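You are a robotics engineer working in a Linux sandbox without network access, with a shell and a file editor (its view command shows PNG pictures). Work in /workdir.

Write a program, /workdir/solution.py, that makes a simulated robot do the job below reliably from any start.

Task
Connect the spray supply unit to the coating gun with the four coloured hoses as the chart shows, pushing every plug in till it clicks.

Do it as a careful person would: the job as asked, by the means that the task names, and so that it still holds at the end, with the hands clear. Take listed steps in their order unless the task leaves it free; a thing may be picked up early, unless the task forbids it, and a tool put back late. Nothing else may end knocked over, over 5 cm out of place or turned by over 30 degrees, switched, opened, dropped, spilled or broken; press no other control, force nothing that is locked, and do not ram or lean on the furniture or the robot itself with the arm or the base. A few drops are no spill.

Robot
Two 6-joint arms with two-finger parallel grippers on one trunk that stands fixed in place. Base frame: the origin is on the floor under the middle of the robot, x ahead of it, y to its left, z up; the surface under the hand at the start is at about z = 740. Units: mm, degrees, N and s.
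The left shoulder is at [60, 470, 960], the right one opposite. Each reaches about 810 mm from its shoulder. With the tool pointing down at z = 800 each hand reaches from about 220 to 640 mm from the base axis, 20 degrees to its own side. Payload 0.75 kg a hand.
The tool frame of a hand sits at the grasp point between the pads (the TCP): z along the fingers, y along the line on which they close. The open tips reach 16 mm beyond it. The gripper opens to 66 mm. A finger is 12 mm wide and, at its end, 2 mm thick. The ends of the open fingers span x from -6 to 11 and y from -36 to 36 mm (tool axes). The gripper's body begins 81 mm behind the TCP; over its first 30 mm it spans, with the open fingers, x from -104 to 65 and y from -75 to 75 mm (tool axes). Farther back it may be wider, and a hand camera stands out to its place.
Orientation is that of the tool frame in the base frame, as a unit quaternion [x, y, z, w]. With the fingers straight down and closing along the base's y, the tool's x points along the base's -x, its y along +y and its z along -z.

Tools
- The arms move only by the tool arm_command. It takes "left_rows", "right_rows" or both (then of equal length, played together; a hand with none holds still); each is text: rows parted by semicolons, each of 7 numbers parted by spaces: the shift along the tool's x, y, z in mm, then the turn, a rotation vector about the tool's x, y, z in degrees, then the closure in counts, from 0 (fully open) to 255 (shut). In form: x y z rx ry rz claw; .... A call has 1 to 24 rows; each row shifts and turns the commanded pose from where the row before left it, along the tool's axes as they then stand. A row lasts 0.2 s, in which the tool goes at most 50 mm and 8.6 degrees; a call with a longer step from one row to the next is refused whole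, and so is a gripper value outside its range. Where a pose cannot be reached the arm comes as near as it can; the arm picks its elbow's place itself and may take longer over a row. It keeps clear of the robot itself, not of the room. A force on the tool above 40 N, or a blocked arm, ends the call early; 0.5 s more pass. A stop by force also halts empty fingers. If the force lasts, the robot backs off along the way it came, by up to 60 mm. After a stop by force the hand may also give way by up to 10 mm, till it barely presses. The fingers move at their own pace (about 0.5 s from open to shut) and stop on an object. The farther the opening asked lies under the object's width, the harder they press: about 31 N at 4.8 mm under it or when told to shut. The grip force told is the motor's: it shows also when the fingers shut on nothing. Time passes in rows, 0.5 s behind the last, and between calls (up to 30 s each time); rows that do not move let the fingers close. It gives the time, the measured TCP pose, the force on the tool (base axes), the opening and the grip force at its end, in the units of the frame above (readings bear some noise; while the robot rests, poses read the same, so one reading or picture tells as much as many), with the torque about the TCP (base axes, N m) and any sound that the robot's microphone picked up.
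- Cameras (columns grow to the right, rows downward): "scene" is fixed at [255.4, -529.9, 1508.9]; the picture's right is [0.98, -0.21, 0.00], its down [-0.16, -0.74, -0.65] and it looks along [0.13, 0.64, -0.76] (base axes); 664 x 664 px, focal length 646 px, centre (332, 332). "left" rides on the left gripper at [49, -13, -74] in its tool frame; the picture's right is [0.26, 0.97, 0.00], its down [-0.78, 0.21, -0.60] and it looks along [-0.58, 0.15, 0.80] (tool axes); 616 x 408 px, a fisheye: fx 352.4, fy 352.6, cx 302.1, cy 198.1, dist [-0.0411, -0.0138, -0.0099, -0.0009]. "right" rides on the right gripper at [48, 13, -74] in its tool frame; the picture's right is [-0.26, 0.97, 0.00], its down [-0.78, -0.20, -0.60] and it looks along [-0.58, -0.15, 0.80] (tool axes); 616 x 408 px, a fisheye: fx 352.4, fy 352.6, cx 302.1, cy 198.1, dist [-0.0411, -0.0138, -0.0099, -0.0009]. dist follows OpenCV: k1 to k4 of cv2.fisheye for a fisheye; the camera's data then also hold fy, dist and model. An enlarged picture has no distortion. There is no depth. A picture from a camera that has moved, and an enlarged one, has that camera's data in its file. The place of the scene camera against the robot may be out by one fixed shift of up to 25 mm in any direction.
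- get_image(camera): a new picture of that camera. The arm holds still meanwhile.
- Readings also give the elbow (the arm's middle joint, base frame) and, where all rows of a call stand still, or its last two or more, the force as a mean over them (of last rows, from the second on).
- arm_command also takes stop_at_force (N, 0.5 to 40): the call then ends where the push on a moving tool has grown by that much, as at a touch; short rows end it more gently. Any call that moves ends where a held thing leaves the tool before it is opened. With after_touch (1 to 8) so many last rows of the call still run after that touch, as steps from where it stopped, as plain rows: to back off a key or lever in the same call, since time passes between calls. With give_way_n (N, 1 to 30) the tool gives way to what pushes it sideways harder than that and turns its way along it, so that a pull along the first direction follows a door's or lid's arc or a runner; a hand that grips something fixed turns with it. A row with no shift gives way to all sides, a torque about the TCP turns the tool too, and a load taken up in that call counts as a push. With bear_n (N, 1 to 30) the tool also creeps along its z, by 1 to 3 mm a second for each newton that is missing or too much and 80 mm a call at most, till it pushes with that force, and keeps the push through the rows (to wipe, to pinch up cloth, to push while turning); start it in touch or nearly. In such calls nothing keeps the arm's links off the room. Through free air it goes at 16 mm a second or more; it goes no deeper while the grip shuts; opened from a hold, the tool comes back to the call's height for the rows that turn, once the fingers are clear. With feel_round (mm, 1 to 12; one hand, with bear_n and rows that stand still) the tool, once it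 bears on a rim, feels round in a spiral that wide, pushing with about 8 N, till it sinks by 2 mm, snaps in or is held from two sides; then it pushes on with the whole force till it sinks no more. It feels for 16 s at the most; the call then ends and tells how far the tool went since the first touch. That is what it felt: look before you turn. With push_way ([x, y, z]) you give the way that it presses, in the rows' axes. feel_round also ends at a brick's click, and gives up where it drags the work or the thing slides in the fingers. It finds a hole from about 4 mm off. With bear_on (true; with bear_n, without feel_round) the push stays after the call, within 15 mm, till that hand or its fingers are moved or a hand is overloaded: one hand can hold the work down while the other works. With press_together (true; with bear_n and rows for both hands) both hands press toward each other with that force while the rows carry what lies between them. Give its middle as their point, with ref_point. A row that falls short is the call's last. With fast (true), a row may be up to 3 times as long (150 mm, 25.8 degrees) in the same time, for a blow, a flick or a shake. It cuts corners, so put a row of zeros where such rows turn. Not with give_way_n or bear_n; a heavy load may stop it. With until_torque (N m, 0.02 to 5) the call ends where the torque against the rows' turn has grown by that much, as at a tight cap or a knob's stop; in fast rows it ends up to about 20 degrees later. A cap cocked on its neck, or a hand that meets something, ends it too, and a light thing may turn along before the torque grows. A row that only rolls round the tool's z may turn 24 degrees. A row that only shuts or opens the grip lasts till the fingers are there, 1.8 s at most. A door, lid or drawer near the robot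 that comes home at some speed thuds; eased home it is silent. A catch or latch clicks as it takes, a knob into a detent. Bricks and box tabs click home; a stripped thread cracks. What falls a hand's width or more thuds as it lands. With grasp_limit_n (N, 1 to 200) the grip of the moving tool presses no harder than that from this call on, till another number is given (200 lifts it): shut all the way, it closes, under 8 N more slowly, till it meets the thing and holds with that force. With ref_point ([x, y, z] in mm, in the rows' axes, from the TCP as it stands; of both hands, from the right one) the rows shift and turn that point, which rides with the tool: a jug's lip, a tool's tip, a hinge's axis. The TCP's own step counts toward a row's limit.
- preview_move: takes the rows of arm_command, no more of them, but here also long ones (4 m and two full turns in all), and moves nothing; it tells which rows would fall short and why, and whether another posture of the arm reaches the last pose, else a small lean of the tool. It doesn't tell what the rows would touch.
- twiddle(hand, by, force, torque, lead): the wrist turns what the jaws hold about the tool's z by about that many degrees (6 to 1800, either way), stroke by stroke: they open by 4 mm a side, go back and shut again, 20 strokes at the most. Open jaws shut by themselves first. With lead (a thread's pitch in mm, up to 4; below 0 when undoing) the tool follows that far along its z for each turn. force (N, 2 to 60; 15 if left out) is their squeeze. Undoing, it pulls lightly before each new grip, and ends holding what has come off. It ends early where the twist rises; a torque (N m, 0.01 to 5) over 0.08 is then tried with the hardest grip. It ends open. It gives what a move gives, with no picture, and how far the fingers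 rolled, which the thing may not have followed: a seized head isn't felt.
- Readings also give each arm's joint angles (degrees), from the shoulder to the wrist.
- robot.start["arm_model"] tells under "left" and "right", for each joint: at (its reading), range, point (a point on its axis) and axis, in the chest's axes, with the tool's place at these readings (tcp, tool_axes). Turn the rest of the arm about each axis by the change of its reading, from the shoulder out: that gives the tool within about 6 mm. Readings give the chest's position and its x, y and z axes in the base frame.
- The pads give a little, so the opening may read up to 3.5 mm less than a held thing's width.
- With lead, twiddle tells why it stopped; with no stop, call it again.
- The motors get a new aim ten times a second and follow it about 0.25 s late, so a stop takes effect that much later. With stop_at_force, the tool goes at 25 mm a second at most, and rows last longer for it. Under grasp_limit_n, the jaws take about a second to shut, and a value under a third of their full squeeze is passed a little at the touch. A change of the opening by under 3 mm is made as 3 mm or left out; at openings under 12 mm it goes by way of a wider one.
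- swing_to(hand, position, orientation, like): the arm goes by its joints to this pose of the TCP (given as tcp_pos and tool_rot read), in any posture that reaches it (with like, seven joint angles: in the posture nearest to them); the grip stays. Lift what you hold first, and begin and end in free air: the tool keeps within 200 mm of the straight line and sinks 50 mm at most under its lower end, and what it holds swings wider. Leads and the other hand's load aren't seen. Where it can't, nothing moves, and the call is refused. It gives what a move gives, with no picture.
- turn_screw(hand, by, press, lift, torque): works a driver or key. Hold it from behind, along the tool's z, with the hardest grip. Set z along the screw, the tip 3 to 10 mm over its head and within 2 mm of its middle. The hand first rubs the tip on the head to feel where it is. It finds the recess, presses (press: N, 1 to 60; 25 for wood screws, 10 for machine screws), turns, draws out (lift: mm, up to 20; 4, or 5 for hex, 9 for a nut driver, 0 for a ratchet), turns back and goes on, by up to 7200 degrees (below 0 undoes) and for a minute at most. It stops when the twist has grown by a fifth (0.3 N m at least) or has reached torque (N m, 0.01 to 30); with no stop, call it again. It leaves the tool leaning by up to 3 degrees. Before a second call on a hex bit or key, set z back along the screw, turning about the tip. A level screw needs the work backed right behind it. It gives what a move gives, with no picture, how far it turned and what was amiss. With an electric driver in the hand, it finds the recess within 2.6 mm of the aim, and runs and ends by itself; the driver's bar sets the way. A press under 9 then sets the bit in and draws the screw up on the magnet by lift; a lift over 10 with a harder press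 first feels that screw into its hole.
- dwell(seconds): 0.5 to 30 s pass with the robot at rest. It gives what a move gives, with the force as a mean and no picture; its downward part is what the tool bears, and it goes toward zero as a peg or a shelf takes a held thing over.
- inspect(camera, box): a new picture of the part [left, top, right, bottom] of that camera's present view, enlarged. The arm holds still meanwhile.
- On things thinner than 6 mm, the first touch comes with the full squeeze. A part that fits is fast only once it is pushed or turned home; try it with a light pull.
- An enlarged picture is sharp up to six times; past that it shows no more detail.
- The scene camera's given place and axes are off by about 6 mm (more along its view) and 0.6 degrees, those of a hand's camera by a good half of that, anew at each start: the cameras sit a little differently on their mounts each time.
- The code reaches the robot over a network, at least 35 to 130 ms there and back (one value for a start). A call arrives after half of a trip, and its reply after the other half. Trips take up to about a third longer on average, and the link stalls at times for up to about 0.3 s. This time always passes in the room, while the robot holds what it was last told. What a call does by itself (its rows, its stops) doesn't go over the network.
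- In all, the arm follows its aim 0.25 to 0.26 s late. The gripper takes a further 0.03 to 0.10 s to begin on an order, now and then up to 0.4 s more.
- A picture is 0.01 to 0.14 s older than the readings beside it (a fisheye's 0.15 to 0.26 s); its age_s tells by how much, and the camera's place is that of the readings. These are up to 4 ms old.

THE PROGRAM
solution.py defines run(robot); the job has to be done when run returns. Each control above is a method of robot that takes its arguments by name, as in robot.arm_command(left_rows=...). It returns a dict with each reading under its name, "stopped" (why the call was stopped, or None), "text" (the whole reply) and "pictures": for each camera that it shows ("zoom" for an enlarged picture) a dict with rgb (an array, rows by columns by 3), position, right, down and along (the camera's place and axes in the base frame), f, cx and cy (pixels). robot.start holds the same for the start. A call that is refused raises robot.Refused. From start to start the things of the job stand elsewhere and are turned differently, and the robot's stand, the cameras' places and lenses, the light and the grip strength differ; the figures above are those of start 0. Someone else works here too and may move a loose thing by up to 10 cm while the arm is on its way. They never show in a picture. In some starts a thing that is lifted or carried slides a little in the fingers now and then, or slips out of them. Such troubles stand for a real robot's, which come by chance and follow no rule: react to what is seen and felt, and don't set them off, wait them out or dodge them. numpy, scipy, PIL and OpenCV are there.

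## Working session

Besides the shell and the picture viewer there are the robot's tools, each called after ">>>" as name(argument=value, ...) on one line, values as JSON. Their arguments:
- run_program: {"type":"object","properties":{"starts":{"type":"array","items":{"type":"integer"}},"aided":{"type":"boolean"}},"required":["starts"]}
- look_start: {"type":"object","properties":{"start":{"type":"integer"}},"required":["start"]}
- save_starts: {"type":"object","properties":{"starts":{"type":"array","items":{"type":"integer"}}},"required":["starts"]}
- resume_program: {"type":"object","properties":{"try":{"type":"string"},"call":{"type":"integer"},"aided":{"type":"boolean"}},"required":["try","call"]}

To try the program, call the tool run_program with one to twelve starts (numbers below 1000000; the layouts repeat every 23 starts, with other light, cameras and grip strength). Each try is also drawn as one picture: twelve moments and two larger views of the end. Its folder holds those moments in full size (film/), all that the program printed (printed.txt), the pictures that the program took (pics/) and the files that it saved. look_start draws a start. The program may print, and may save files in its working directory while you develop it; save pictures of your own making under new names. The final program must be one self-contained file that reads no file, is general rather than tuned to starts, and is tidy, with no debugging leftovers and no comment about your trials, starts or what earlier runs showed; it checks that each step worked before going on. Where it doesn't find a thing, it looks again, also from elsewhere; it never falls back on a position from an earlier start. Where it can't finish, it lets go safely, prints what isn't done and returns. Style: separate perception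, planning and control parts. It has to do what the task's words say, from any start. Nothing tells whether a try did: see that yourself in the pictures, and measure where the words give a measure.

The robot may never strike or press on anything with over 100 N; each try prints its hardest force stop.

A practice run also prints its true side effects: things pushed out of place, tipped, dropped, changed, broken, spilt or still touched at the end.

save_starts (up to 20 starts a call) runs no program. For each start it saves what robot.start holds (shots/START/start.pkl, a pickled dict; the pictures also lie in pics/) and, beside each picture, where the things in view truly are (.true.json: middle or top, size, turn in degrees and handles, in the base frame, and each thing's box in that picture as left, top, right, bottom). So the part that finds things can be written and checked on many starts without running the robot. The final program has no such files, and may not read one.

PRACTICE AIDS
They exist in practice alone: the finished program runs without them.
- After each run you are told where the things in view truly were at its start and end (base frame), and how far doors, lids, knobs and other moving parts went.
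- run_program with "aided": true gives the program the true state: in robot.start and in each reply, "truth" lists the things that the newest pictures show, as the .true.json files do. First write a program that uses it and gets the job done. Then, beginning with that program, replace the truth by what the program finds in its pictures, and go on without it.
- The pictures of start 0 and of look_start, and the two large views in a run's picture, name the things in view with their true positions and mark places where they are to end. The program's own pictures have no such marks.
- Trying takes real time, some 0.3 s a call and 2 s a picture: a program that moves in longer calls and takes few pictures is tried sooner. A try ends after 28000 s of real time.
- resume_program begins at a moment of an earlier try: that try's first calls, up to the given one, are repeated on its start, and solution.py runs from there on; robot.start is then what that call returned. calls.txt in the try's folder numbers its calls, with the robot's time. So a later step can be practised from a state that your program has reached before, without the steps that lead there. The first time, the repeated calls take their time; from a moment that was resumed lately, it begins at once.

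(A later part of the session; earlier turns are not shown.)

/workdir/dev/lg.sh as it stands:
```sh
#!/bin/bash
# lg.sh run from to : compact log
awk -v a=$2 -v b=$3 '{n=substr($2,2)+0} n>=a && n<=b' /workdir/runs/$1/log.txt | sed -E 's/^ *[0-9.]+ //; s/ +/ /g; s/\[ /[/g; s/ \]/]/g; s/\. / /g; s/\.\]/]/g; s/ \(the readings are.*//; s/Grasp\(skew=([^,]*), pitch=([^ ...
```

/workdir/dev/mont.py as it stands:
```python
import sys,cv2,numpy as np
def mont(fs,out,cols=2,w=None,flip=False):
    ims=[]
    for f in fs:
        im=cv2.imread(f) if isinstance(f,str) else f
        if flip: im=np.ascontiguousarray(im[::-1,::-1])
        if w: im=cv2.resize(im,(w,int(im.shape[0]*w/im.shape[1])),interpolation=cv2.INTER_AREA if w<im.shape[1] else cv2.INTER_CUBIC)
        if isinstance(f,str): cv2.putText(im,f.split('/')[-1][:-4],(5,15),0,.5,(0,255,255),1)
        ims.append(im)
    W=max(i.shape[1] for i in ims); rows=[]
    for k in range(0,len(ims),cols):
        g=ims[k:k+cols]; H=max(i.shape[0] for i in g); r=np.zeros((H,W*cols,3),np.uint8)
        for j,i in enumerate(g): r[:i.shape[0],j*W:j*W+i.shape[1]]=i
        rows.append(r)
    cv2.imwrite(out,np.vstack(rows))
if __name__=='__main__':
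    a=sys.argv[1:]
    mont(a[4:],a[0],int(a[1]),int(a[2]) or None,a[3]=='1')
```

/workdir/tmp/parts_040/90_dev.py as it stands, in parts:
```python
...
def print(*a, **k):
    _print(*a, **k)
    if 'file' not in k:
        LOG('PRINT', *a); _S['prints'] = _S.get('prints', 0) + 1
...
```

View /workdir/tmp/m.jpg

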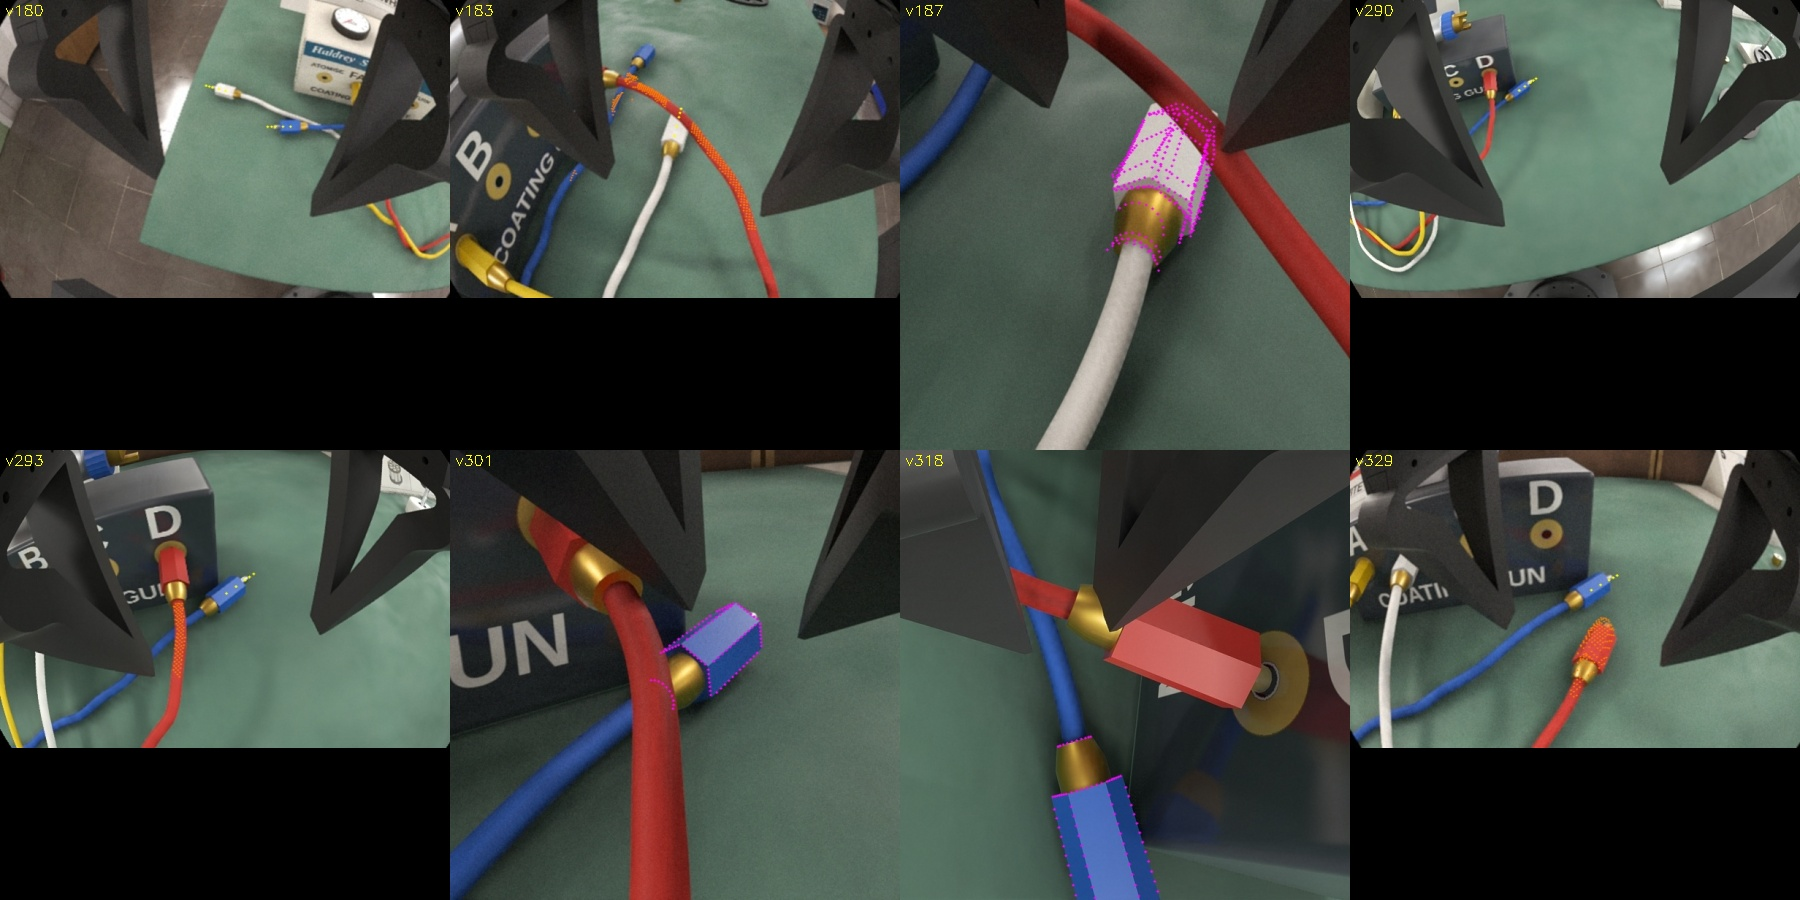

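```bash
cd /workdir; cat > dev/costs.py <<'E'
import re,glob,numpy as np,collections,sys
out=[]
for f in sorted(glob.glob('runs/0[3-9]*/log.txt')):
    if f[5:8]<sys.argv[1] or f[5:8] in ('035','037','039','041'): continue
    cur=None
    for l in open(f):
        if 'CONNECT' in l: cur=dict(run=f[5:-8],n=l.split()[1],who=' '.join(np.array(l.split())[[3,7,10]]),cost=None,ev=[],moves=0); out.append(cur)
        elif cur is None: continue
        elif m:=re.search(r'plan (\w+) Grasp\((.*)\) cost (\S+) (\w+)',l): cur.update(cost=float(m[3]),g=m[1][0]+' '+re.sub(r'[a-z]+=','',m[2]),plug=m[4])
        elif 'PRINT' in l: cur['ev'].append(l.split(': ',1)[-1].strip()[:45])
        elif 'heard' in l and 'snap' not in l: cur['ev'].append(re.search(r'heard: \w+',l)[0])
        elif (m:=re.search(r'fit_plug v\d+ \w+ \[(.*?)\] head (\S+)',l)) and 'p' not in cur: cur['p']=(np.fromstring(m[1],sep=' ').round().astype(int).tolist(),round(float(m[2])))
c=np.array([o['cost'] or 0 for o in out]); print(len({o['run'] for o in out}),len(out))
for lo,hi in ((0,3),(3,6),(6,10),(10,15),(15,20),(20,30),(30,99)):
    s=[o for o in out if lo<=(o['cost'] or 0)<hi]; print(lo,hi,len(s),sum(bool(o['ev']) for o in s))
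for o in out:
    if (o['cost'] or 0)>=15 or o['ev']: print(o['run'],o['n'],o['who'],o['cost'],o.get('g'),o.get('plug'),o.get('p'),o['ev'])
E
python dev/costs.py 036 | cut -c1-210
```

```text
48 479
0 3 388 15
3 6 44 3
6 10 28 5
10 15 13 4
15 20 2 1
20 30 1 1
30 99 3 2
036_start101 #231 blue 3 gun 9.6 r 20, 38, 10, -7, 28 True ([448, -124, 753], -56) ['the right arm was stopped: stopped in row 3 (']
036_start104 #275 red 4 gun 6.9 r 20, 38, 0, -7, 28 True ([536, -138, 754], -53) ['the plug lies badly in the fingers']
036_start108 #64 yellow 1 gun 2.5 l 0, 15, -10, -7, 28 True ([240, 2, 752], -103) ['the plug has moved too far in the fingers']
036_start118 #125 yellow 1 gun 1.4 l 0, 38, 0, -3, 28 True None ['the plug cannot be seen from close by']
038_start1012 #261 red 3 supply 2.7 l -10, 38, 0, -7, 28 True ([445, 351, 753], 68) ['the socket was not seen']
038_start1012 #352 blue 1 supply 6.1 l -20, 38, 0, -7, 28 True ([489, 346, 753], 48) ['the socket was not seen']
038_start1012 #380 blue 1 supply 0.0 l 0, 22, 0, -3, 28 True ([418, 377, 753], 70) ['the socket was not seen']
038_start1012 #407 blue 1 supply 0.0 l 0, 22, 0, -3, 28 True ([390, 385, 753], 78) ['the socket was not seen']
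038_start1012 #434 blue 1 supply 1.0 l 0, 22, 0, -3, 22 True ([410, 374, 753], 66) ['the socket was not seen']
038_start1012 #461 blue 1 supply 1.1 l 0, 38, 0, -3, 28 True ([370, 386, 753], 80) ['the socket was not seen']
038_start1014 #158 white 4 supply 1.1 l 0, 22, 0, -3, 28 True ([263, 368, 753], 79) ['the left arm did not get to its place']
038_start1015 #239 red 4 gun 10.4 r 20, 30, 10, -7, 28 True ([491, -109, 752], -44) ['the plug lies badly in the fingers']
038_start1021 #236 blue 3 gun 10.2 r 20, 38, 10, -7, 28 True ([448, -127, 751], -56) ['the plug lies badly in the fingers']
038_start1022 #226 red 4 gun 1.9 l 0, 38, 0, -3, 28 True None ['the plug cannot be seen from close by']
038_start1022 #255 red 3 supply 5.8 l -20, 38, 0, -7, 28 True ([474, 432, 753], 56) ['the plug lies badly in the fingers']
040_start1031 #248 red 3 supply 0.0 l 0, 22, 0, -3, 28 True ([273, 240, 749], 86) ['the plug did not click in']
040_start1031 #338 blue 1 supply 4.9 l -20, 22, -10, -3, 28 True ([389, 337, 748], 101) ['the plug lies badly in the fingers']
040_start1031 #379 blue 1 supply None None None None ['the plug was not found']
040_start1031 #412 blue 1 supply None None None None ['the plug was not found']
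040_start1031 #446 blue 1 supply None None None None ['the plug was not found']
040_start1031 #480 blue 1 supply None None None None ['the plug was not found']
040_start1033 #127 white 2 gun 6.3 r 0, 15, 10, -7, 22 True ([459, -172, 753], -77) ['the plug lies badly in the fingers']
040_start1034 #206 red 3 supply 30.9 l -20, 30, -18, -3, 28 True ([493, 335, 753], 70) []
042_start1031 #259 blue 1 supply 16.3 l 0, np.float64(-18.01668973603912), -18, -7, 28 True ([437, 304, 751], 91) []
042_start1035 #127 white 2 gun 19.5 r 10, 22, 10, -7, 22 True ([462, -86, 752], -71) ['the fingers are 0 mm apart, so they do not ho']
042_start1035 #146 white 2 gun 11.6 r 20, 38, 10, -7, 28 True ([485, -82, 751], -61) ['the plug lies badly in the fingers']
042_start1039 #180 white 2 gun 3.5 l 0, 22, 10, -7, 28 True ([434, -14, 751], -88) ['the left arm did not get to its place']
042_start1039 #290 blue 3 gun 42.6 l 20, 38, 10, -3, 22 True ([497, -49, 754], -62) ['the left arm did not get to its place']
042_start1039 #308 blue 3 gun 29.0 r 180, -15, -20, -31, 15 False ([497, -48, 754], -62) ['heard: pop', 'the right arm did not get to its place']
042_start1039 #325 blue 3 gun 44.1 l 20, 30, 10, -3, 28 True ([493, -42, 756], -61) ['the plug is no longer home']
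042_start1043 #96 yellow 2 supply 0.0 l 0, 22, 0, -3, 28 True ([391, 437, 754], 77) ['the plug lies badly in the fingers']
042_start1044 #227 blue 3 gun 9.9 r 20, 38, 10, -7, 28 True ([447, -126, 752], -54) ['the right arm was stopped: stopped in row 1 (']
042_start1044 #244 blue 3 gun 10.8 r 20, 38, 10, -7, 28 True ([448, -124, 752], -56) ['the plug lies badly in the fingers']
```

```bash
cd /workdir; cat >> dev/costs.py <<'E'
print()
d=collections.defaultdict(list)
for o in out:
    if o.get('g') and o.get('p') and 'np.' not in o['g'] and not (o['run']=='038_start1012'):
        s,p,r,a,op=[float(x) for x in o['g'][2:].split(',')]
        d[(o['plug'],abs(s),p,a)].append(bool(o['ev']))
for k in sorted(d): print(k,len(d[k]),sum(d[k]))
E
python dev/costs.py 034 | grep -E "^\('"; W=190 dev/lg.sh 042_start1044 227 262 | grep -E "fit_plug|grip|PRINT|stopped"; R=runs/042_start1044; python dev/mont.py tmp/m.jpg 4 400 0 $(ls $R/v2[3-5]*.jpg | head -8)
```

```text
('False', 0.0, -15.0, -31.0) 1 0
('False', 0.0, -15.0, 0.0) 7 1
('False', 0.0, -15.0, 7.0) 1 0
('False', 0.0, 0.0, -31.0) 9 1
('False', 0.0, 0.0, 0.0) 52 0
('False', 0.0, 0.0, 7.0) 3 0
('False', 0.0, 15.0, -31.0) 3 0
('False', 15.0, -15.0, 7.0) 1 0
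('False', 180.0, -15.0, -31.0) 2 2
('True', 0.0, 15.0, -7.0) 19 2
('True', 0.0, 15.0, -3.0) 6 0
('True', 0.0, 22.0, -7.0) 6 1
('True', 0.0, 22.0, -3.0) 301 4
('True', 0.0, 30.0, -7.0) 3 0
('True', 0.0, 30.0, -3.0) 74 1
('True', 0.0, 38.0, -7.0) 2 0
('True', 0.0, 38.0, -3.0) 13 2
('True', 10.0, 15.0, -7.0) 7 0
('True', 10.0, 22.0, -7.0) 4 1
('True', 10.0, 22.0, -3.0) 13 0
('True', 10.0, 30.0, -7.0) 1 0
('True', 10.0, 30.0, -3.0) 1 0
('True', 10.0, 38.0, -7.0) 2 0
('True', 10.0, 38.0, -3.0) 2 0
('True', 20.0, 15.0, -7.0) 1 1
('True', 20.0, 15.0, -3.0) 2 0
('True', 20.0, 22.0, -3.0) 8 2
('True', 20.0, 30.0, -7.0) 1 1
('True', 20.0, 30.0, -3.0) 4 1
('True', 20.0, 38.0, -7.0) 12 7
('True', 20.0, 38.0, -3.0) 7 1
#234 fit_plug v234 blue [447.3 -126.2 752.3] head -54.0 tilt 0.4 moved [-2.1 1.6 3.8] inhand [-57.5 -18.5 80.1] pitch -6.6 sup 0.75 match 0.91 
#237 fit_plug v237 blue [445.7 -124.6 750.6] head -53.3 tilt 0.2 moved [-1.6 1.6 -1.7] inhand [-0.2 -1.4 51.5] pitch 31.6 sup 0.80 match 0.82 
#240 [] stopped in row 3 (right hand): the held thing left the tool; the commanded pose is now the measured one
#240 r grip 19.0 19.3
#241 [] stopped in row 1 (right hand): the held thing left the tool; the commanded pose is now the measured one
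#242 r grip 28 27.5
#244 PRINT blue hose to socket 3 of the gun unit: the right arm was stopped: stopped in row 1 (right hand): the held thing left the tool; the commanded pose is now the measured one
#248 fit_plug v248 blue [447.8 -124.2 752] head -55.6 tilt 1.6 moved [-1.7 1.3 3.5] inhand [-63.3 -16.9 85] pitch -7.0 sup 0.62 match 0.91 
#251 fit_plug v251 blue [445.9 -122.2 750.7] head -54.6 tilt 0.1 moved [-1.9 1.9 -1.3] inhand [3.4 -2.6 49.4] pitch 33.0 sup 0.89 match 0.85 
#255 r grip 19.0 19.4
#257 r grip 0 16.7
#260 fit_plug v260 blue [413.9 -112 783.8] head -37.4 tilt 0.4 moved [5.5 -3 -5.8] inhand [-2.9 -0.2 21.3] pitch 37.5 sup 0.70 match 0.72 
```

View /workdir/tmp/m.jpg

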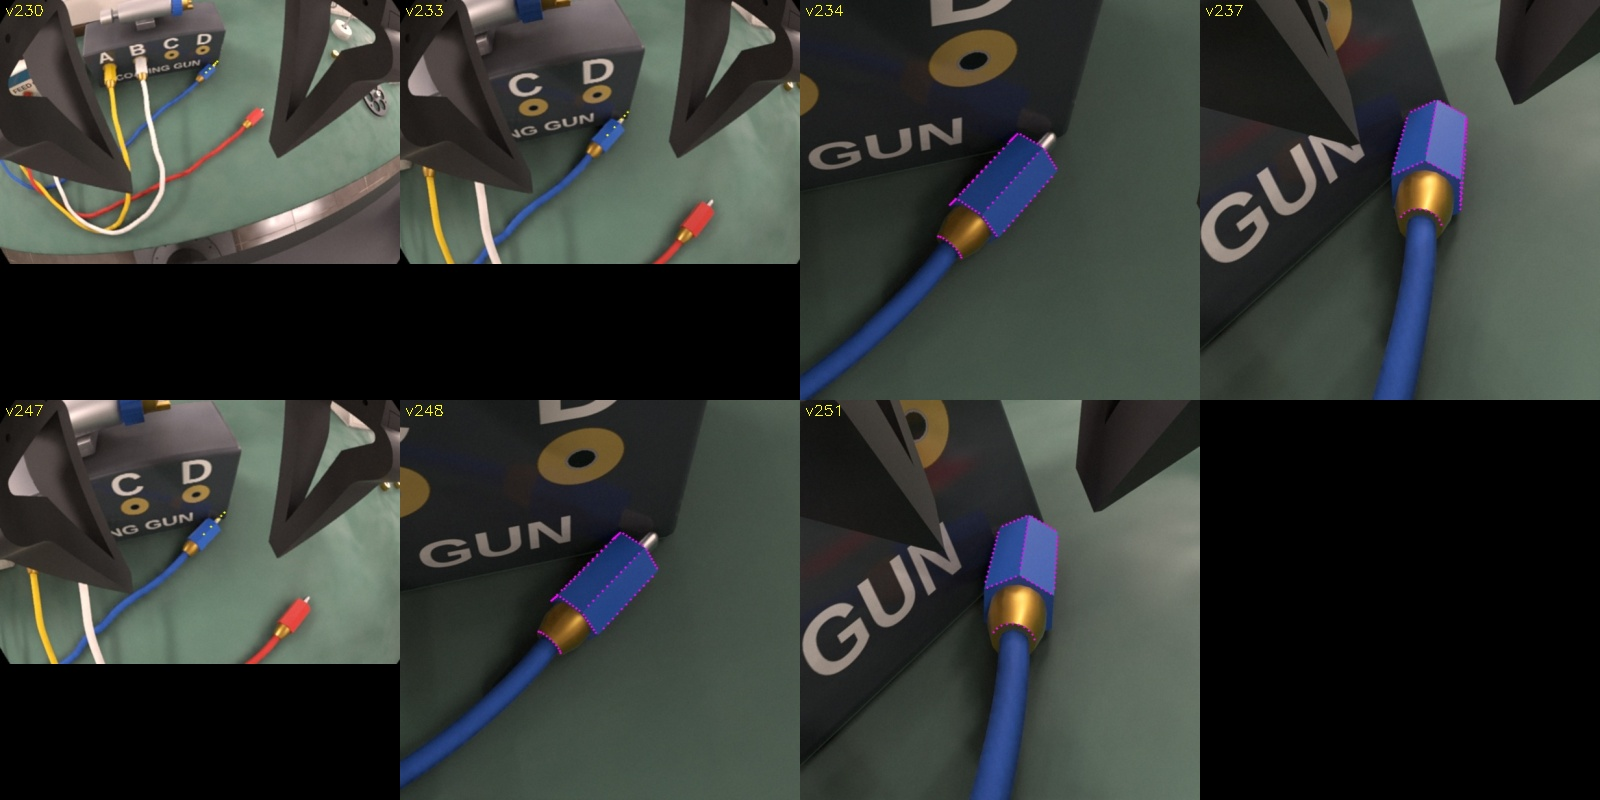

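```bash
cd /workdir && ls parts dev && wc -l parts/*.py && cat dev/mk.sh
```

```text
dev:
base.py
calib.py
cam.py
ch.py
costs.py
cov.py
cross.py
e1.py
e2.py
e3.py
e4.py
ed.py
ends.py
exp1.py
exp2.py
exp3.py
exp4.py
exp5.py
expc.py
face.py
fing.py
fing2.py
fp.py
free.py
h.py
handcal.py
hid.py
kin.py
lags.py
lay.py
lg.sh
mk.sh
mont.py
obsv.py
opn.py
pit.py
plugm.py
push2.py
push3.py
pushes.py
scan.py
scan2.py
scenecal.py
seat.py
seat2.py
sil.py
so.py
st.py
stiff.py
stiff2.py
t1.py
t2.py
t3.py
t4.py
t5.py
t6.py
t7.py
t8.py
t9.py
tilt1.py
tilt2.py
tilt3.py
tilt4.py
trace.py
track.py
wb.py

parts:
00_head.py
10_vision.py
11_chart.py
12_bench.py
20_plan.py
30_arm.py
40_job.py
90_dev.py
   118 parts/00_head.py
   430 parts/10_vision.py
    72 parts/11_chart.py
   145 parts/12_bench.py
   443 parts/20_plan.py
   196 parts/30_arm.py
   500 parts/40_job.py
   156 parts/90_dev.py
  2060 total
#!/bin/bash
cd /workdir
if [ "$1" = final ]; then cat parts/[0-8]*.py > solution.py; else cat parts/[0-9]*.py > solution.py; fi
python3 -m py_compile solution.py && wc -l solution.py
```

```bash
cd /workdir && cat parts/00_head.py parts/40_job.py
```

```text
"""Connects the spray supply unit to the coating gun with four hoses, as the chart shows.

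The file has three parts. Perception finds sockets, plugs and the chart in the pictures of the hand
cameras. Planning chooses hands, grasps and paths. Control moves the arms and checks every step.
Lengths are in mm and angles in degrees.
"""
import copy
import itertools
import re
from contextlib import suppress
from dataclasses import dataclass, field, replace
from functools import cached_property

import cv2
import numpy as np
from scipy.optimize import least_squares, linear_sum_assignment
from scipy.spatial.transform import Rotation

# The bench and the two units. The units face the robot; each has a row of four sockets.
TABLE = 740.0
SOCKET_Z = TABLE + 50.5
SOCKET_PITCH = 46.0
RING_RADIUS = {'supply': 10.3, 'gun': 10.12}  # the ring's dark rim shows only on the light face
UNIT_HALF_WIDTH = 107.0
UNIT_DEPTH = 110.0
UNIT_HEIGHT = {'supply': 110.0, 'gun': 90.0}
UNIT_TOP_LOAD = {'supply': (12.0, 125.0), 'gun': (15.0, 135.0)}  # gauges, gun: set back by, height
OUTWARD = {'supply': 1, 'gun': -1}  # the way along y that leads away from the other unit
LABEL_SIZE = {'supply': (45.0, 15.0), 'gun': (26.0, 25.0)}

# The chart leans back behind the units. Each of its bars joins two fields that name sockets.
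CHART_LEAN = 19.0
FIELD_SIZE = {'supply': (150.0, 52.0), 'gun': (80.0, 52.0)}

# A plug, in its own frame: the origin is the middle of the hexagon, x points to the tip.
HEX_RADIUS = 8.5
HEX_HALF = 12.8
PLUG_HALF = 23.0
FERRULE_END = 4.25
SEAT = 10.8  # from the middle of a plug that is home to the front of the socket's ring
HOSE_LENGTH = 470.0
HOSE_REACH = 390.0  # along the table, from a socket to the loose end of its hose
VIVID = ('blue', 'yellow', 'red')  # the fourth hose is white

# How a loose plug may lie: the height of its middle, and how far its tip dips. Its hose can hold it up.
FLAT, NOSE_DOWN, PROPPED, HANGING = (HEX_RADIUS, 0), (14, 30), (17, 12), (27, 15)

# The gripper, in the tool frame.
TIP_Z = 16.0
TIP_X = (-1.3, 9.0)
FULL_OPENING = 66.0

X_AXIS, Y_AXIS, Z_AXIS = np.eye(3)


def unit_vector(v):
    return v / np.maximum(np.linalg.norm(v, axis=-1, keepdims=True), 1e-9)


def turn(vector):
    return Rotation.from_rotvec(vector, degrees=True).as_matrix()


def turn_of(matrix):
    return Rotation.from_matrix(matrix).as_rotvec(degrees=True)


def grid(*axes):
    return np.stack(np.meshgrid(*axes, indexing='ij'), -1).reshape(-1, len(axes)).astype(float)


@dataclass(frozen=True, eq=False)
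class Pose:
    """A place and an orientation, or a stack of them."""
    p: np.ndarray
    R: np.ndarray = field(default_factory=lambda: np.eye(3))

    def __matmul__(self, other):
        return Pose(self.p + other.p @ self.R.T, self.R @ other.R)

    def inverse(self):
        return Pose(-self.p @ self.R, self.R.T)

    def place(self, points):
        return points @ np.swapaxes(self.R, -1, -2) + (self.p if self.p.ndim == 1 else self.p[:, None])

    def local(self, points):
        return (points - self.p) @ self.R

    def shifted(self, by):
        return Pose(self.p + by, self.R)

    def varied(self, change):
        """The pose after a shift, then a yaw, pitch and roll, all in its own axes."""
        change = np.asarray(change, float)
        return self @ Pose(change[..., :3], Rotation.from_euler('ZYX', change[..., 3:], degrees=True).as_matrix())

    @property
    def heading(self):
        return np.degrees(np.arctan2(self.R[1, 0], self.R[0, 0]))

    @property
    def tilt(self):
        return np.degrees(np.arcsin(self.R[2, 0]))


@dataclass(frozen=True, eq=False)
class Box:
    """A block whose sides lie along the base axes."""
    low: np.ndarray
    high: np.ndarray

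    def distance(self, points):
        gap = np.maximum(self.low - points, points - self.high)
        return np.linalg.norm(np.maximum(gap, 0), axis=-1) + np.minimum(gap.max(-1), 0)

    def planes(self, margin=0.0):
        return np.vstack([np.eye(3), -np.eye(3)]), np.r_[self.high, -self.low] + margin


class Job:
    """The steps of the job, from finding the units to checking the plugs."""
    MOST_TRIES = 10
    # The force in N and the lean (see plugging_pose) of each push, till the plug clicks.
    PUSHES = ((17, (0, 0)), (20, (0, 0)), (20, (2, 0)), (20, (0, 2)), (20, (0, -2)), (20, (-2, 0)), (24, (0, 0)))

    def __init__(self, robot):
        self.robot = robot
        self.bench = Bench(robot.start)
        self.arms = {side: Arm(robot, side, self.bench) for side in ('left', 'right')}
        self.parked = set()
        self.links = []

    # ----- The room that the arms share

    def boxes(self):
        return self.bench.boxes() + [plug_box(link.socket) for link in self.links if link.done]

    def park(self, arm):
        if arm.side not in self.parked:
            arm.travel(Pose(np.array([270, 500 * arm.chain.outward, 990.0]), tool_axes(0, 0)), self.boxes())
            self.parked.add(arm.side)

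    def use(self, side):
        """The arm on this side, with the other one out of its way."""
        self.park(self.arms['left' if side == 'right' else 'right'])
        self.parked.discard(side)
        return self.arms[side]

    def look_at(self, side, target, distance, ways):
        """A picture of the target, from the first of these ways that the arm reaches; or None."""
        hand = viewpoint(self.arms[side].chain, self.arms[side].mount, target, distance, ways, self.boxes())
        if hand is None:
            return None
        try:
            arm = self.use(side)
            arm.asked_opening = FULL_OPENING
            arm.travel(hand, self.boxes())
        except Setback as setback:
            print(f'On the way to a picture, {setback}')
            return None
        return arm.look()

    def overlook(self, target, distance, pitch):
        """A picture of the target from the front, by the handier arm if it can take one; or None."""
        sides = sorted(self.arms, key=lambda side: (np.linalg.norm(self.arms[side].chain.shoulder - target)
                                                    + 120 * (side in self.parked)))
        views = (self.look_at(side, target, distance, inward(self.arms[side].chain, pitch)) for side in sides)
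        return next(filter(None, views), None)

    # ----- Finding things

    def find_unit(self, side, unit):
        """Finds the unit's sockets from above and from the front, which also shows how the hand truly lies."""
        arm = self.arms[side]
        views = [arm.view_of(self.robot.start['pictures'][side])]
        arm.mount = measure_mount(views)
        row = socket_row(arm.view_of(views[0].picture), unit)
        first = np.array([480, 230 if unit == 'supply' else 0, SOCKET_Z])
        targets = [first + shift * Y_AXIS for shift in (0, 110, -110, 220, -220, 55, -55, 165, -165, 0)]
        for target in targets:
            view = self.look_at(side, row.mean(0) if len(row) else target, 340, inward(arm.chain, 0))
            if view is not None:
                views.append(view)
                arm.mount = measure_mount(views)
                view = arm.view_of(view.picture)
            seen, row = len(row), [] if view is None else socket_row(view, unit)
            if len(row) == 4:
                self.bench.add_rings(side, view, unit, range(4), sharpened(view, row, unit))
                return self.calibrate(side, unit)
            if len(row) < seen:
                row = []
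        raise Setback(f'the sockets of the {unit} unit were not found')

    def calibrate(self, side, unit):
        """Sights the unit's sockets from several ways, which shows how the arm's joints truly stand."""
        for distance, pitch, yaws in ((215, 25, (0, 15, 30)), (240, 10, (60, 45, 30)), (240, 10, (-55, -40, -25, -10))):
            ways = inward(self.arms[side].chain, pitch, yaws)
            view = self.look_at(side, self.bench.socket(unit, 1.5), distance, ways)
            if view is not None:
                indices, rings = known_rings(view, self.bench.socket(unit, np.arange(4)))
                if len(rings) > 1:
                    self.bench.add_rings(side, view, unit, indices, sharpened(view, rings, unit))

    def read_labels(self, side, unit):
        """Pictures of the labels above the unit's sockets."""
        arm, labels = self.arms[side], {}
        areas = np.array([label_points(self.bench.socket(unit, index), unit) for index in range(4)])
        for aside in (15, 60, -60, 110, -110):
            target = self.bench.socket(unit, 1.5) + [0, aside * arm.chain.outward, 20]
            if self.look_at(side, target, 310, inward(arm.chain, 20)):
                view = arm.look(areas.reshape(-1, 3))
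                for index, area in enumerate(areas):
                    if view.shows(area).mean() > 0.98:
                        labels.setdefault(index, printed(view, area))
            if len(labels) == len(areas):
                return [labels[index] for index in sorted(labels)]
        raise Setback(f'the labels of the {unit} unit could not be read')

    def read_chart(self, side, unit):
        """For each hose colour, the index of its socket on the unit."""
        labels = self.read_labels(side, unit)
        around = target = self.bench.socket(unit, 1.5) + [215, 0, 110]
        other = 'left' if side == 'right' else 'right'
        for hand, distance, aside in ((side, 400, 0), (side, 400, 0), (other, 400, 0), (side, 460, 50),
                                      (side, 340, -50), (other, 460, -50), (other, 340, 50)):
            view = self.look_at(hand, target + aside * Y_AXIS, distance, inward(self.arms[hand].chain, 12))
            fields = chart_fields(view, unit, around) if view else {}
            if fields:
                points = np.reshape(list(fields.values()), (-1, 3))
                target = points.mean(0)
            if len(fields) == len(VIVID) and (column := read_column(self.arms[hand].look(points), fields, labels)):
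                return column
        raise Setback(f'the chart could not be read for the {unit} unit')

    def note_plugs(self, view, links):
        """Gives each plug in the view to the open link of its colour that expects one nearest to it."""
        middle = min(x for x, _ in self.bench.middles.values()) - 120
        for colour in {link.colour for link in links}:
            ends = [link for link in self.links if link.colour == colour and not link.done]
            found = find_plugs(view, colour, self.boxes(), lambda places: np.abs(places[:, 0] - middle) < 190)
            for end in ends:
                found += find_in_socket(view, colour, end.socket, self.boxes()) if end.tries else []
            for plug, _ in sorted(found, key=lambda each: each[1]):
                link = min(ends, key=lambda end: np.linalg.norm(end.place - plug.p))
                if link in links:
                    link.plug = plug
        for link in links:
            link.place = link.place if link.plug is None else link.plug.p

    def table_targets(self, beyond):
        """Places along the table in front of the units, up to so far beyond the middles of their rows of sockets."""
        (face, left), (_, right) = self.bench.middles['supply'], self.bench.middles['gun']
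        return [np.array([face - 110, y, TABLE]) for y in np.arange(right - beyond, left + beyond, 115)]

    def overview(self):
        """Looks along the hoses, for their plugs and for which hose lies across which."""
        for target in self.table_targets(175):
            view = self.overlook(target, 330, -18)
            if view is not None:
                self.note_plugs(view, [link for link in self.links if link.plug is None])
                for upper, lower, y in crossings(view, target, self.boxes()):
                    for link, top in itertools.product(self.links, repeat=2):
                        if ((top.colour, link.colour) == (upper, lower) and top.unit == link.unit
                                and link.beyond(y * Y_AXIS) > -60):
                            link.under.add(top)

    def survey(self, links):
        """Looks over the table till the plugs of these links are found, the likeliest places first."""
        for pitch, beyond in ((-18, 275), (0, 335)):
            targets = self.table_targets(beyond)
            while targets and (missing := [link for link in links if link.plug is None]):
                gaps = [min(abs(link.place[1] - y) for link in missing) for _, y, _ in targets]
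                view = self.overlook(targets.pop(np.argmin(gaps)), 330, pitch)
                if view is not None:
                    self.note_plugs(view, missing)

    # ----- Taking a plug

    def plan(self, link, obstacles, only_shift):
        """How to take the link's plug: to plug it in, or else to lay it in a better place."""
        boxes, plans = self.boxes(), []
        for arm in self.arms.values():
            plans += [] if only_shift else plugging_plans(arm.chain, link.plug, obstacles, link.socket, boxes)
            plans += shifting_plans(arm.chain, link.plug, obstacles, boxes)
        variety = np.random.default_rng(link.tries).uniform(0, 2 * (link.tries - link.shifts - 1), len(plans))
        detour = 9 + 6 * link.shifts
        costs = {plan: plan.cost + extra + 2 * (plan.side in self.parked) + (0 if plan.plugs_in else detour)
                 for plan, extra in zip(plans, variety)}
        while costs:
            plan = min(costs, key=lambda each: costs[each] + link.handicaps[each.side])
            del costs[plan]
            arm, above = self.arms[plan.side], backed(plan.hand, 70)
            if arm.chain.reaches(plan.hand) and arm.chain.reaches(above):
                if plan.side in self.parked or arm.can_go(above, backed(plan.hand, -4)):
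                    return plan
                link.handicaps[plan.side] += 1.5
        raise Setback('there is no way to take the plug')

    def examine(self, link, plan):
        """Measures the link's plug from above, with the hand that is to take it. Returns the picture."""
        view = self.look_at(plan.side, link.plug.p, 195, downward(self.arms[plan.side].chain.angles(plan.hand)[0]))
        if view is None:
            link.handicaps[plan.side] += 10
            raise Setback('the plug cannot be seen from close by')
        link.plug = None
        self.note_plugs(view, [link])
        if link.plug is None:
            raise Setback('the plug is no longer where it was seen')
        close_up = self.arms[plan.side].look(round_plug(link.plug, 20))
        self.measure(close_up, link, [3, 3, 1.5, 6, 5])
        for top in set(self.open_links()) - link.under - {link}:
            if top.unit == link.unit and link not in top.under and lies_on(close_up, top.colour, link.plug):
                link.under.add(top)
                raise Setback(f'the {top.colour} hose lies on the plug and has to go first')
        return view

    def measure(self, view, link, spread):
        """Sharpens what is known of the plug's pose, if its outline is clear."""
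        plug, support, match = fit_loose_plug(view, link.colour, link.plug, spread, self.bench.boxes())
        if support > 0.45 and match > 0.3:
            link.plug, link.place = plug, plug.p
        elif best_match(view, link.colour, link.plug, [1.5, 1.5, 1, 2, 2, 0.1])[1] < 0.35:
            link.plug = None
            raise Setback('the plug is not where it was expected')

    def take_hold(self, arm, link, grasp):
        """Shuts the fingers on the plug. Returns the hand's pose in the plug's frame."""
        def hand():
            return lying(link.plug.p, link.plug.heading) @ grasp.hand

        arm.asked_opening = grasp.opening
        arm.move(*route(arm.chain, arm.pose, backed(hand(), 70), grasp.opening + 10, self.boxes()), backed(hand(), 36))
        self.measure(arm.look(round_plug(link.plug, 20)), link, [3, 3, 2.5, 2.5, 3])
        arm.reach(backed(hand(), 18), 2.0)
        arm.reach(backed(hand(), grasp.rise), 2.2)
        if grasp.rise > 0.8:
            arm.grip(grasp.width + 1)
            arm.move(hand())
        grip = replace(grasp, skew=0, pitch=grasp.pitch - link.plug.tilt, roll=0).hand
        link.plug = None
        arm.grip(0)
        self.check_hold(arm, grasp.on_hose)
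        return grip

    def pick(self, arm, link, grasp, slide):
        """Takes the plug, slides it free and lifts it. Returns the hand's pose in the plug's frame."""
        stuck = link.in_socket
        grip = self.take_hold(arm, link, grasp)
        if stuck:
            self.pull_out(arm, grip)
        else:
            free = arm.pose.shifted(slide + 8 * Z_AXIS)
            if slide.any() and clearance(stacked([free]), grasp.width, self.boxes()) > 4 and arm.chain.reaches(free):
                arm.move(arm.pose.shifted(8 * Z_AXIS), free, stride=10.0)
            arm.move(backed(arm.pose, 55))
            arm.anchor()
        self.check_hold(arm, grasp.on_hose)
        return grip

    @staticmethod
    def check_hold(arm, on_hose=False):
        low, high = (2.5, 9) if on_hose else (12, 19.5)
        if not low < arm.opening < high:
            raise Setback(f'the fingers are {arm.opening:.0f} mm apart, so they do not hold the plug')

    def held(self, view, link, grip):
        """The hand's pose in the frame of the plug that it holds, as the view shows it."""
        fits = []
        for pitch in (0, 15, -15, 30, -30):
            prior = (view.hand @ grip.inverse()).varied([0, 0, 0, 0, pitch, 0])
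            fits.append(fit_plug(view, link.colour, prior, [4, 0.7, 3, 3, 8]))
            if fits[-1][1] > 0.56:
                break
        plug, support, _ = max(fits, key=lambda fit: fit[1] + 0.2 * fit[2])
        if support < 0.42:
            raise Setback('the plug has moved too far in the fingers')
        axis = plug.R[:, 0]
        side = unit_vector(np.cross(axis, view.hand.R[:, 2]))
        return Pose(plug.p, np.c_[axis, side, np.cross(axis, side)]).inverse() @ view.hand

    def put_down(self, arm, link, spot, grasp):
        hand = backed(spot @ grasp.upright, 4)
        arm.travel(backed(hand, 30), self.boxes())
        arm.reach(hand, 3.0)
        link.place = spot.p
        self.let_go(arm, grasp.opening)

    def let_go(self, arm, opening):
        arm.grip(opening)
        arm.move(backed(arm.pose, 70))
        arm.anchor()

    # ----- Plugging in

    def sight(self, arm, link, socket, grip, within):
        """A picture of the held plug before its socket, the hold on the plug, and a test for what the plug hides."""
        self.check_hold(arm)
        around = socket + grid([0], [-1, 1], [-1, 1]) * (within + 13)
        view = arm.look(np.vstack([around, round_plug(arm.pose @ grip.inverse(), 5)]))
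        grip = self.held(view, link, grip)
        return view, grip, behind_plug(view, view.hand @ grip.inverse())

    def find_socket(self, arm, link, grip, roll):
        """Carries the plug to its socket. Returns the socket's place and the hold on the plug, from one picture."""
        expected = link.socket
        below = 0.7 * max(arm.chain.angles(grip)[1] - 24, 0)  # the flatter the fingers lie, the more the plug hides
        middle = abs(arm.mount.p[1]) - 6  # the camera looks between the fingers from one side
        for aside in (middle, middle + 9, middle - 10):
            arm.travel(plugging_pose(grip, expected - [0, aside * arm.chain.outward, below], roll, 45), self.boxes())
            view, grip, hidden = self.sight(arm, link, expected, grip, 16)
            for guess in find_rings(view, expected, (26, 26), hidden):
                socket, support = fit_ring(view, guess, RING_RADIUS[link.unit], [6, 6, 6], hidden)
                if support > 0.3 and np.abs(guess - expected).max() <= 16:
                    return socket, grip
        raise Setback('the socket was not seen')

    def choose_roll(self, arm, link, grip):
        roll, cost = best_roll(arm.chain, grip, link.socket, self.boxes())
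        if cost > 26 or grip.local(np.zeros(3))[2] > TIP_Z + 1.5 or arm.chain.angles(grip)[1] > 50:
            raise Setback('the plug lies badly in the fingers')
        return roll

    def plug_in(self, arm, link, grip):
        grip = self.held(arm.look(round_plug(arm.pose @ grip.inverse(), 8)), link, grip)
        roll = self.choose_roll(arm, link, grip)
        socket, grip = self.find_socket(arm, link, grip, roll)
        for _ in range(3):
            arm.move(plugging_pose(grip, socket, roll, 28), stride=10.0)
            view, grip, hidden = self.sight(arm, link, socket, grip, 6)
            self.choose_roll(arm, link, grip)
            ring, support = max((fit_ring(view, socket + shift, RING_RADIUS[link.unit], [3, 6, 6], hidden)
                                 for shift in grid([0], [0, -2, 2], [0, -2, 2])), key=lambda fit: fit[1])
            socket = ring if support > 0.35 else socket
            if self.push_home(arm, grip, socket, roll):
                link.done, link.place = True, link.socket
                return self.let_go(arm, 26)
            self.check_hold(arm)
            self.pull_out(arm, grip)
            arm.move(plugging_pose(grip, socket, roll, 45))
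            arm.anchor()
        raise Setback('the plug did not click in')

    def push_home(self, arm, grip, socket, roll):
        """Sets the plug's tip into the socket and pushes, wiggling it if need be. Returns whether it clicked."""
        plug, socket = grip.local(np.zeros(3)), socket + 0.8 * Z_AXIS  # the hand sinks as it goes in

        def short():
            return socket[0] - SEAT - arm.pose.place(plug)[0]

        for stops in ((15,), (38, 15), (38, 15)):  # a new run-up lets the joints settle anew
            arm.move(*(plugging_pose(grip, socket, roll, by) for by in stops), stride=5.0)
            if np.linalg.norm((arm.pose.place(plug) - socket)[1:]) < 2.2:
                break
        arm.move(plugging_pose(grip, socket, roll, 6.5), stride=3.0)
        arm.sounds.clear()
        if short() > 10:
            arm.push(plugging_pose(grip, socket, roll, 5), plug, 6)
        for force, lean in self.PUSHES:
            if arm.heard('snap') or not -1 < short() < 10:
                break
            arm.push(plugging_pose(grip, socket, roll, 2, lean), plug, force)
        if arm.heard('snap') and short() > 1.5:  # the catch takes a little before the plug is right home
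            arm.push(plugging_pose(grip, socket, roll), plug, 12)
        return arm.heard('snap')

    def press_again(self, arm, link, grasp):
        """Pushes in a plug that stands out of its socket. The last check shows whether it has gone home."""
        link.pressed = True
        plug = self.take_hold(arm, link, grasp).local(np.zeros(3))
        home = arm.pose.shifted(3 * X_AXIS)
        for force in (14, 20):
            arm.push(home, plug, force)
        link.done, link.place = True, link.socket
        self.let_go(arm, grasp.opening)

    @staticmethod
    def pull_out(arm, grip):
        """Draws the held plug straight out of the socket."""
        out = arm.pose.shifted(-20 * X_AXIS)
        for force in (2, 10, 18, 26):
            arm.push(out, grip.local(np.zeros(3)), -force)
            if arm.pose.p[0] < out.p[0] + 10:
                return
        raise Setback('the plug sticks in the socket')

    # ----- The whole job

    def prepare(self, link, only_shift):
        """Finds the link's plug, and settles on a plan with the hand that has looked at it last.

        Returns the plan, that hand's picture and what lies round the plug.
        """
        self.survey([link])
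        if link.plug is None:
            raise Setback('the plug was not found')
        plan = self.plan(link, np.zeros((0, 3)), only_shift)
        for _ in range(3):
            side, view = plan.side, self.examine(link, plan)
            obstacles = clutter(view, link.colour, link.plug, self.boxes())
            plan = self.plan(link, obstacles, only_shift)
            if plan.side == side:
                return plan, view, obstacles
        raise Setback('neither hand can take the plug')

    def connect(self, link, only_shift):
        """Takes the link's plug, and plugs it in or lays it in a better place.

        With only_shift, that is where it can rest while the other end of its hose is plugged in.
        """
        plan, view, obstacles = self.prepare(link, only_shift)
        arm = self.arms[plan.side]
        least = max(link.beyond(link.rest), link.beyond(link.place)) - 20 if only_shift else 60
        if not plan.plugs_in:
            link.shifts += 1
            table = link.socket * [1, 1, 0] + [-110, link.outward * max(least, link.beyond(link.place)), TABLE]
            view = self.look_at(plan.side, table, 330, inward(arm.chain, -18)) or view
        spot = plan_spot(self.bench.chains.values(), arm.chain, link, plan.grasp, least, view, self.boxes())
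        if spot is None and not plan.plugs_in:
            link.handicaps[plan.side] += 3
            raise Setback('there is no better place for the plug')
        spot = spot or lying([*link.place[:2], TABLE + HEX_RADIUS], link.plug.heading)
        try:
            if link.in_socket and plan.plugs_in and not link.pressed:
                return self.press_again(arm, link, plan.grasp)
            grip = self.pick(arm, link, plan.grasp, slide_free(link.plug, plan.grasp, obstacles))
            if plan.plugs_in:
                self.plug_in(arm, link, grip)
            else:
                self.put_down(arm, link, spot, plan.grasp)
                link.plug = spot
        except Setback:
            self.recover(arm, link, spot, plan.grasp)
            raise
        finally:
            link.drag_other()

    def recover(self, arm, link, spot, grasp):
        """Lays down what the hand holds, and takes the hand up."""
        if arm.asked_opening == 0 and arm.opening > 2 and arm.pose.p[2] > TABLE + 35:
            with suppress(Setback):
                arm.move(arm.pose.shifted(-np.clip(arm.pose.p[0] - link.socket[0] + 50, 0, 40) * X_AXIS))
                return self.put_down(arm, link, spot, grasp)
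        if not link.done:
            link.place = np.array([*arm.pose.p[:2], TABLE])
        self.let_go(arm, grasp.opening)

    def lay_out(self, columns):
        """Makes the links from the chart's columns, which give for each unit and colour the index of a socket."""
        for colour in columns['supply']:
            ends = [Link(colour, unit, column[colour], self.bench.socket(unit, column[colour]),
                         self.bench.socket(unit, 1.5) + [-110, 130 * OUTWARD[unit], -50])
                    for unit, column in columns.items()]
            ends[0].other, ends[1].other = ends[::-1]
            self.links += ends

    def open_links(self):
        return [link for link in self.links if not link.done and link.tries < self.MOST_TRIES]

    def connect_all(self):
        while links := self.open_links():
            link = min(links, key=lambda each: lateness(each, self.links))
            only_shift = link.other in links and link.other.exposed and link.other.tries < 3
            link = link.other if only_shift else link
            link.tries += 1
            try:
                self.connect(link, only_shift)
                if link.done and link.other.done:
                    for each in self.open_links():
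                        each.plug = None
                    self.survey(self.open_links())
            except Setback as setback:
                print(f'{link}: {setback}')

    def check(self, unit):
        """Looks whether the unit's plugs are still home. One that two pictures show standing out is open again."""
        plugged = [link for link in self.links if link.done and link.unit == unit]
        doubts = dict.fromkeys(plugged, 0)
        for pitch, aside in ((0, 0), (10, 50), (10, -50), (-10, 0)):
            view = doubts and self.overlook(self.bench.socket(unit, 1.5) + [-SEAT, aside, 0], 270, pitch)
            if view:
                arm = next(arm for side, arm in self.arms.items() if side not in self.parked)
                gaps = {link: stand_out(arm.look(round_plug(seated(link.socket), 14)), link.colour, link.socket,
                                        self.bench.boxes()) for link in plugged}
                usual = np.median([gap for gap in gaps.values() if np.isfinite(gap)] or [0])
                excess = {link: gaps[link] - usual - (2.7 if link.pressed else 1.5) for link in doubts}
                doubts = {link: count + (excess[link] > 0) for link, count in doubts.items()
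                          if excess[link] > 0 or np.isnan(excess[link])}
        for link in (link for link, count in doubts.items() if count >= 2):
            print(f'{link}: the plug is no longer home')
            link.done, link.plug = False, None

    def work(self):
        columns = {}
        for side, unit in (('left', 'supply'), ('right', 'gun')):
            self.find_unit(side, unit)
            columns[unit] = self.read_chart(side, unit)
        self.lay_out(columns)
        self.overview()
        self.survey(self.links)
        while self.open_links():
            self.connect_all()
            for unit in columns:
                self.check(unit)


def run(robot):
    job = Job(robot)
    try:
        job.work()
    except Setback as setback:
        print(f'Given up: {setback}')
    for arm in job.arms.values():
        with suppress(Setback):
            job.park(arm)
    for link in job.links:
        if not link.done:
            print(f'Not done: {link}')
```

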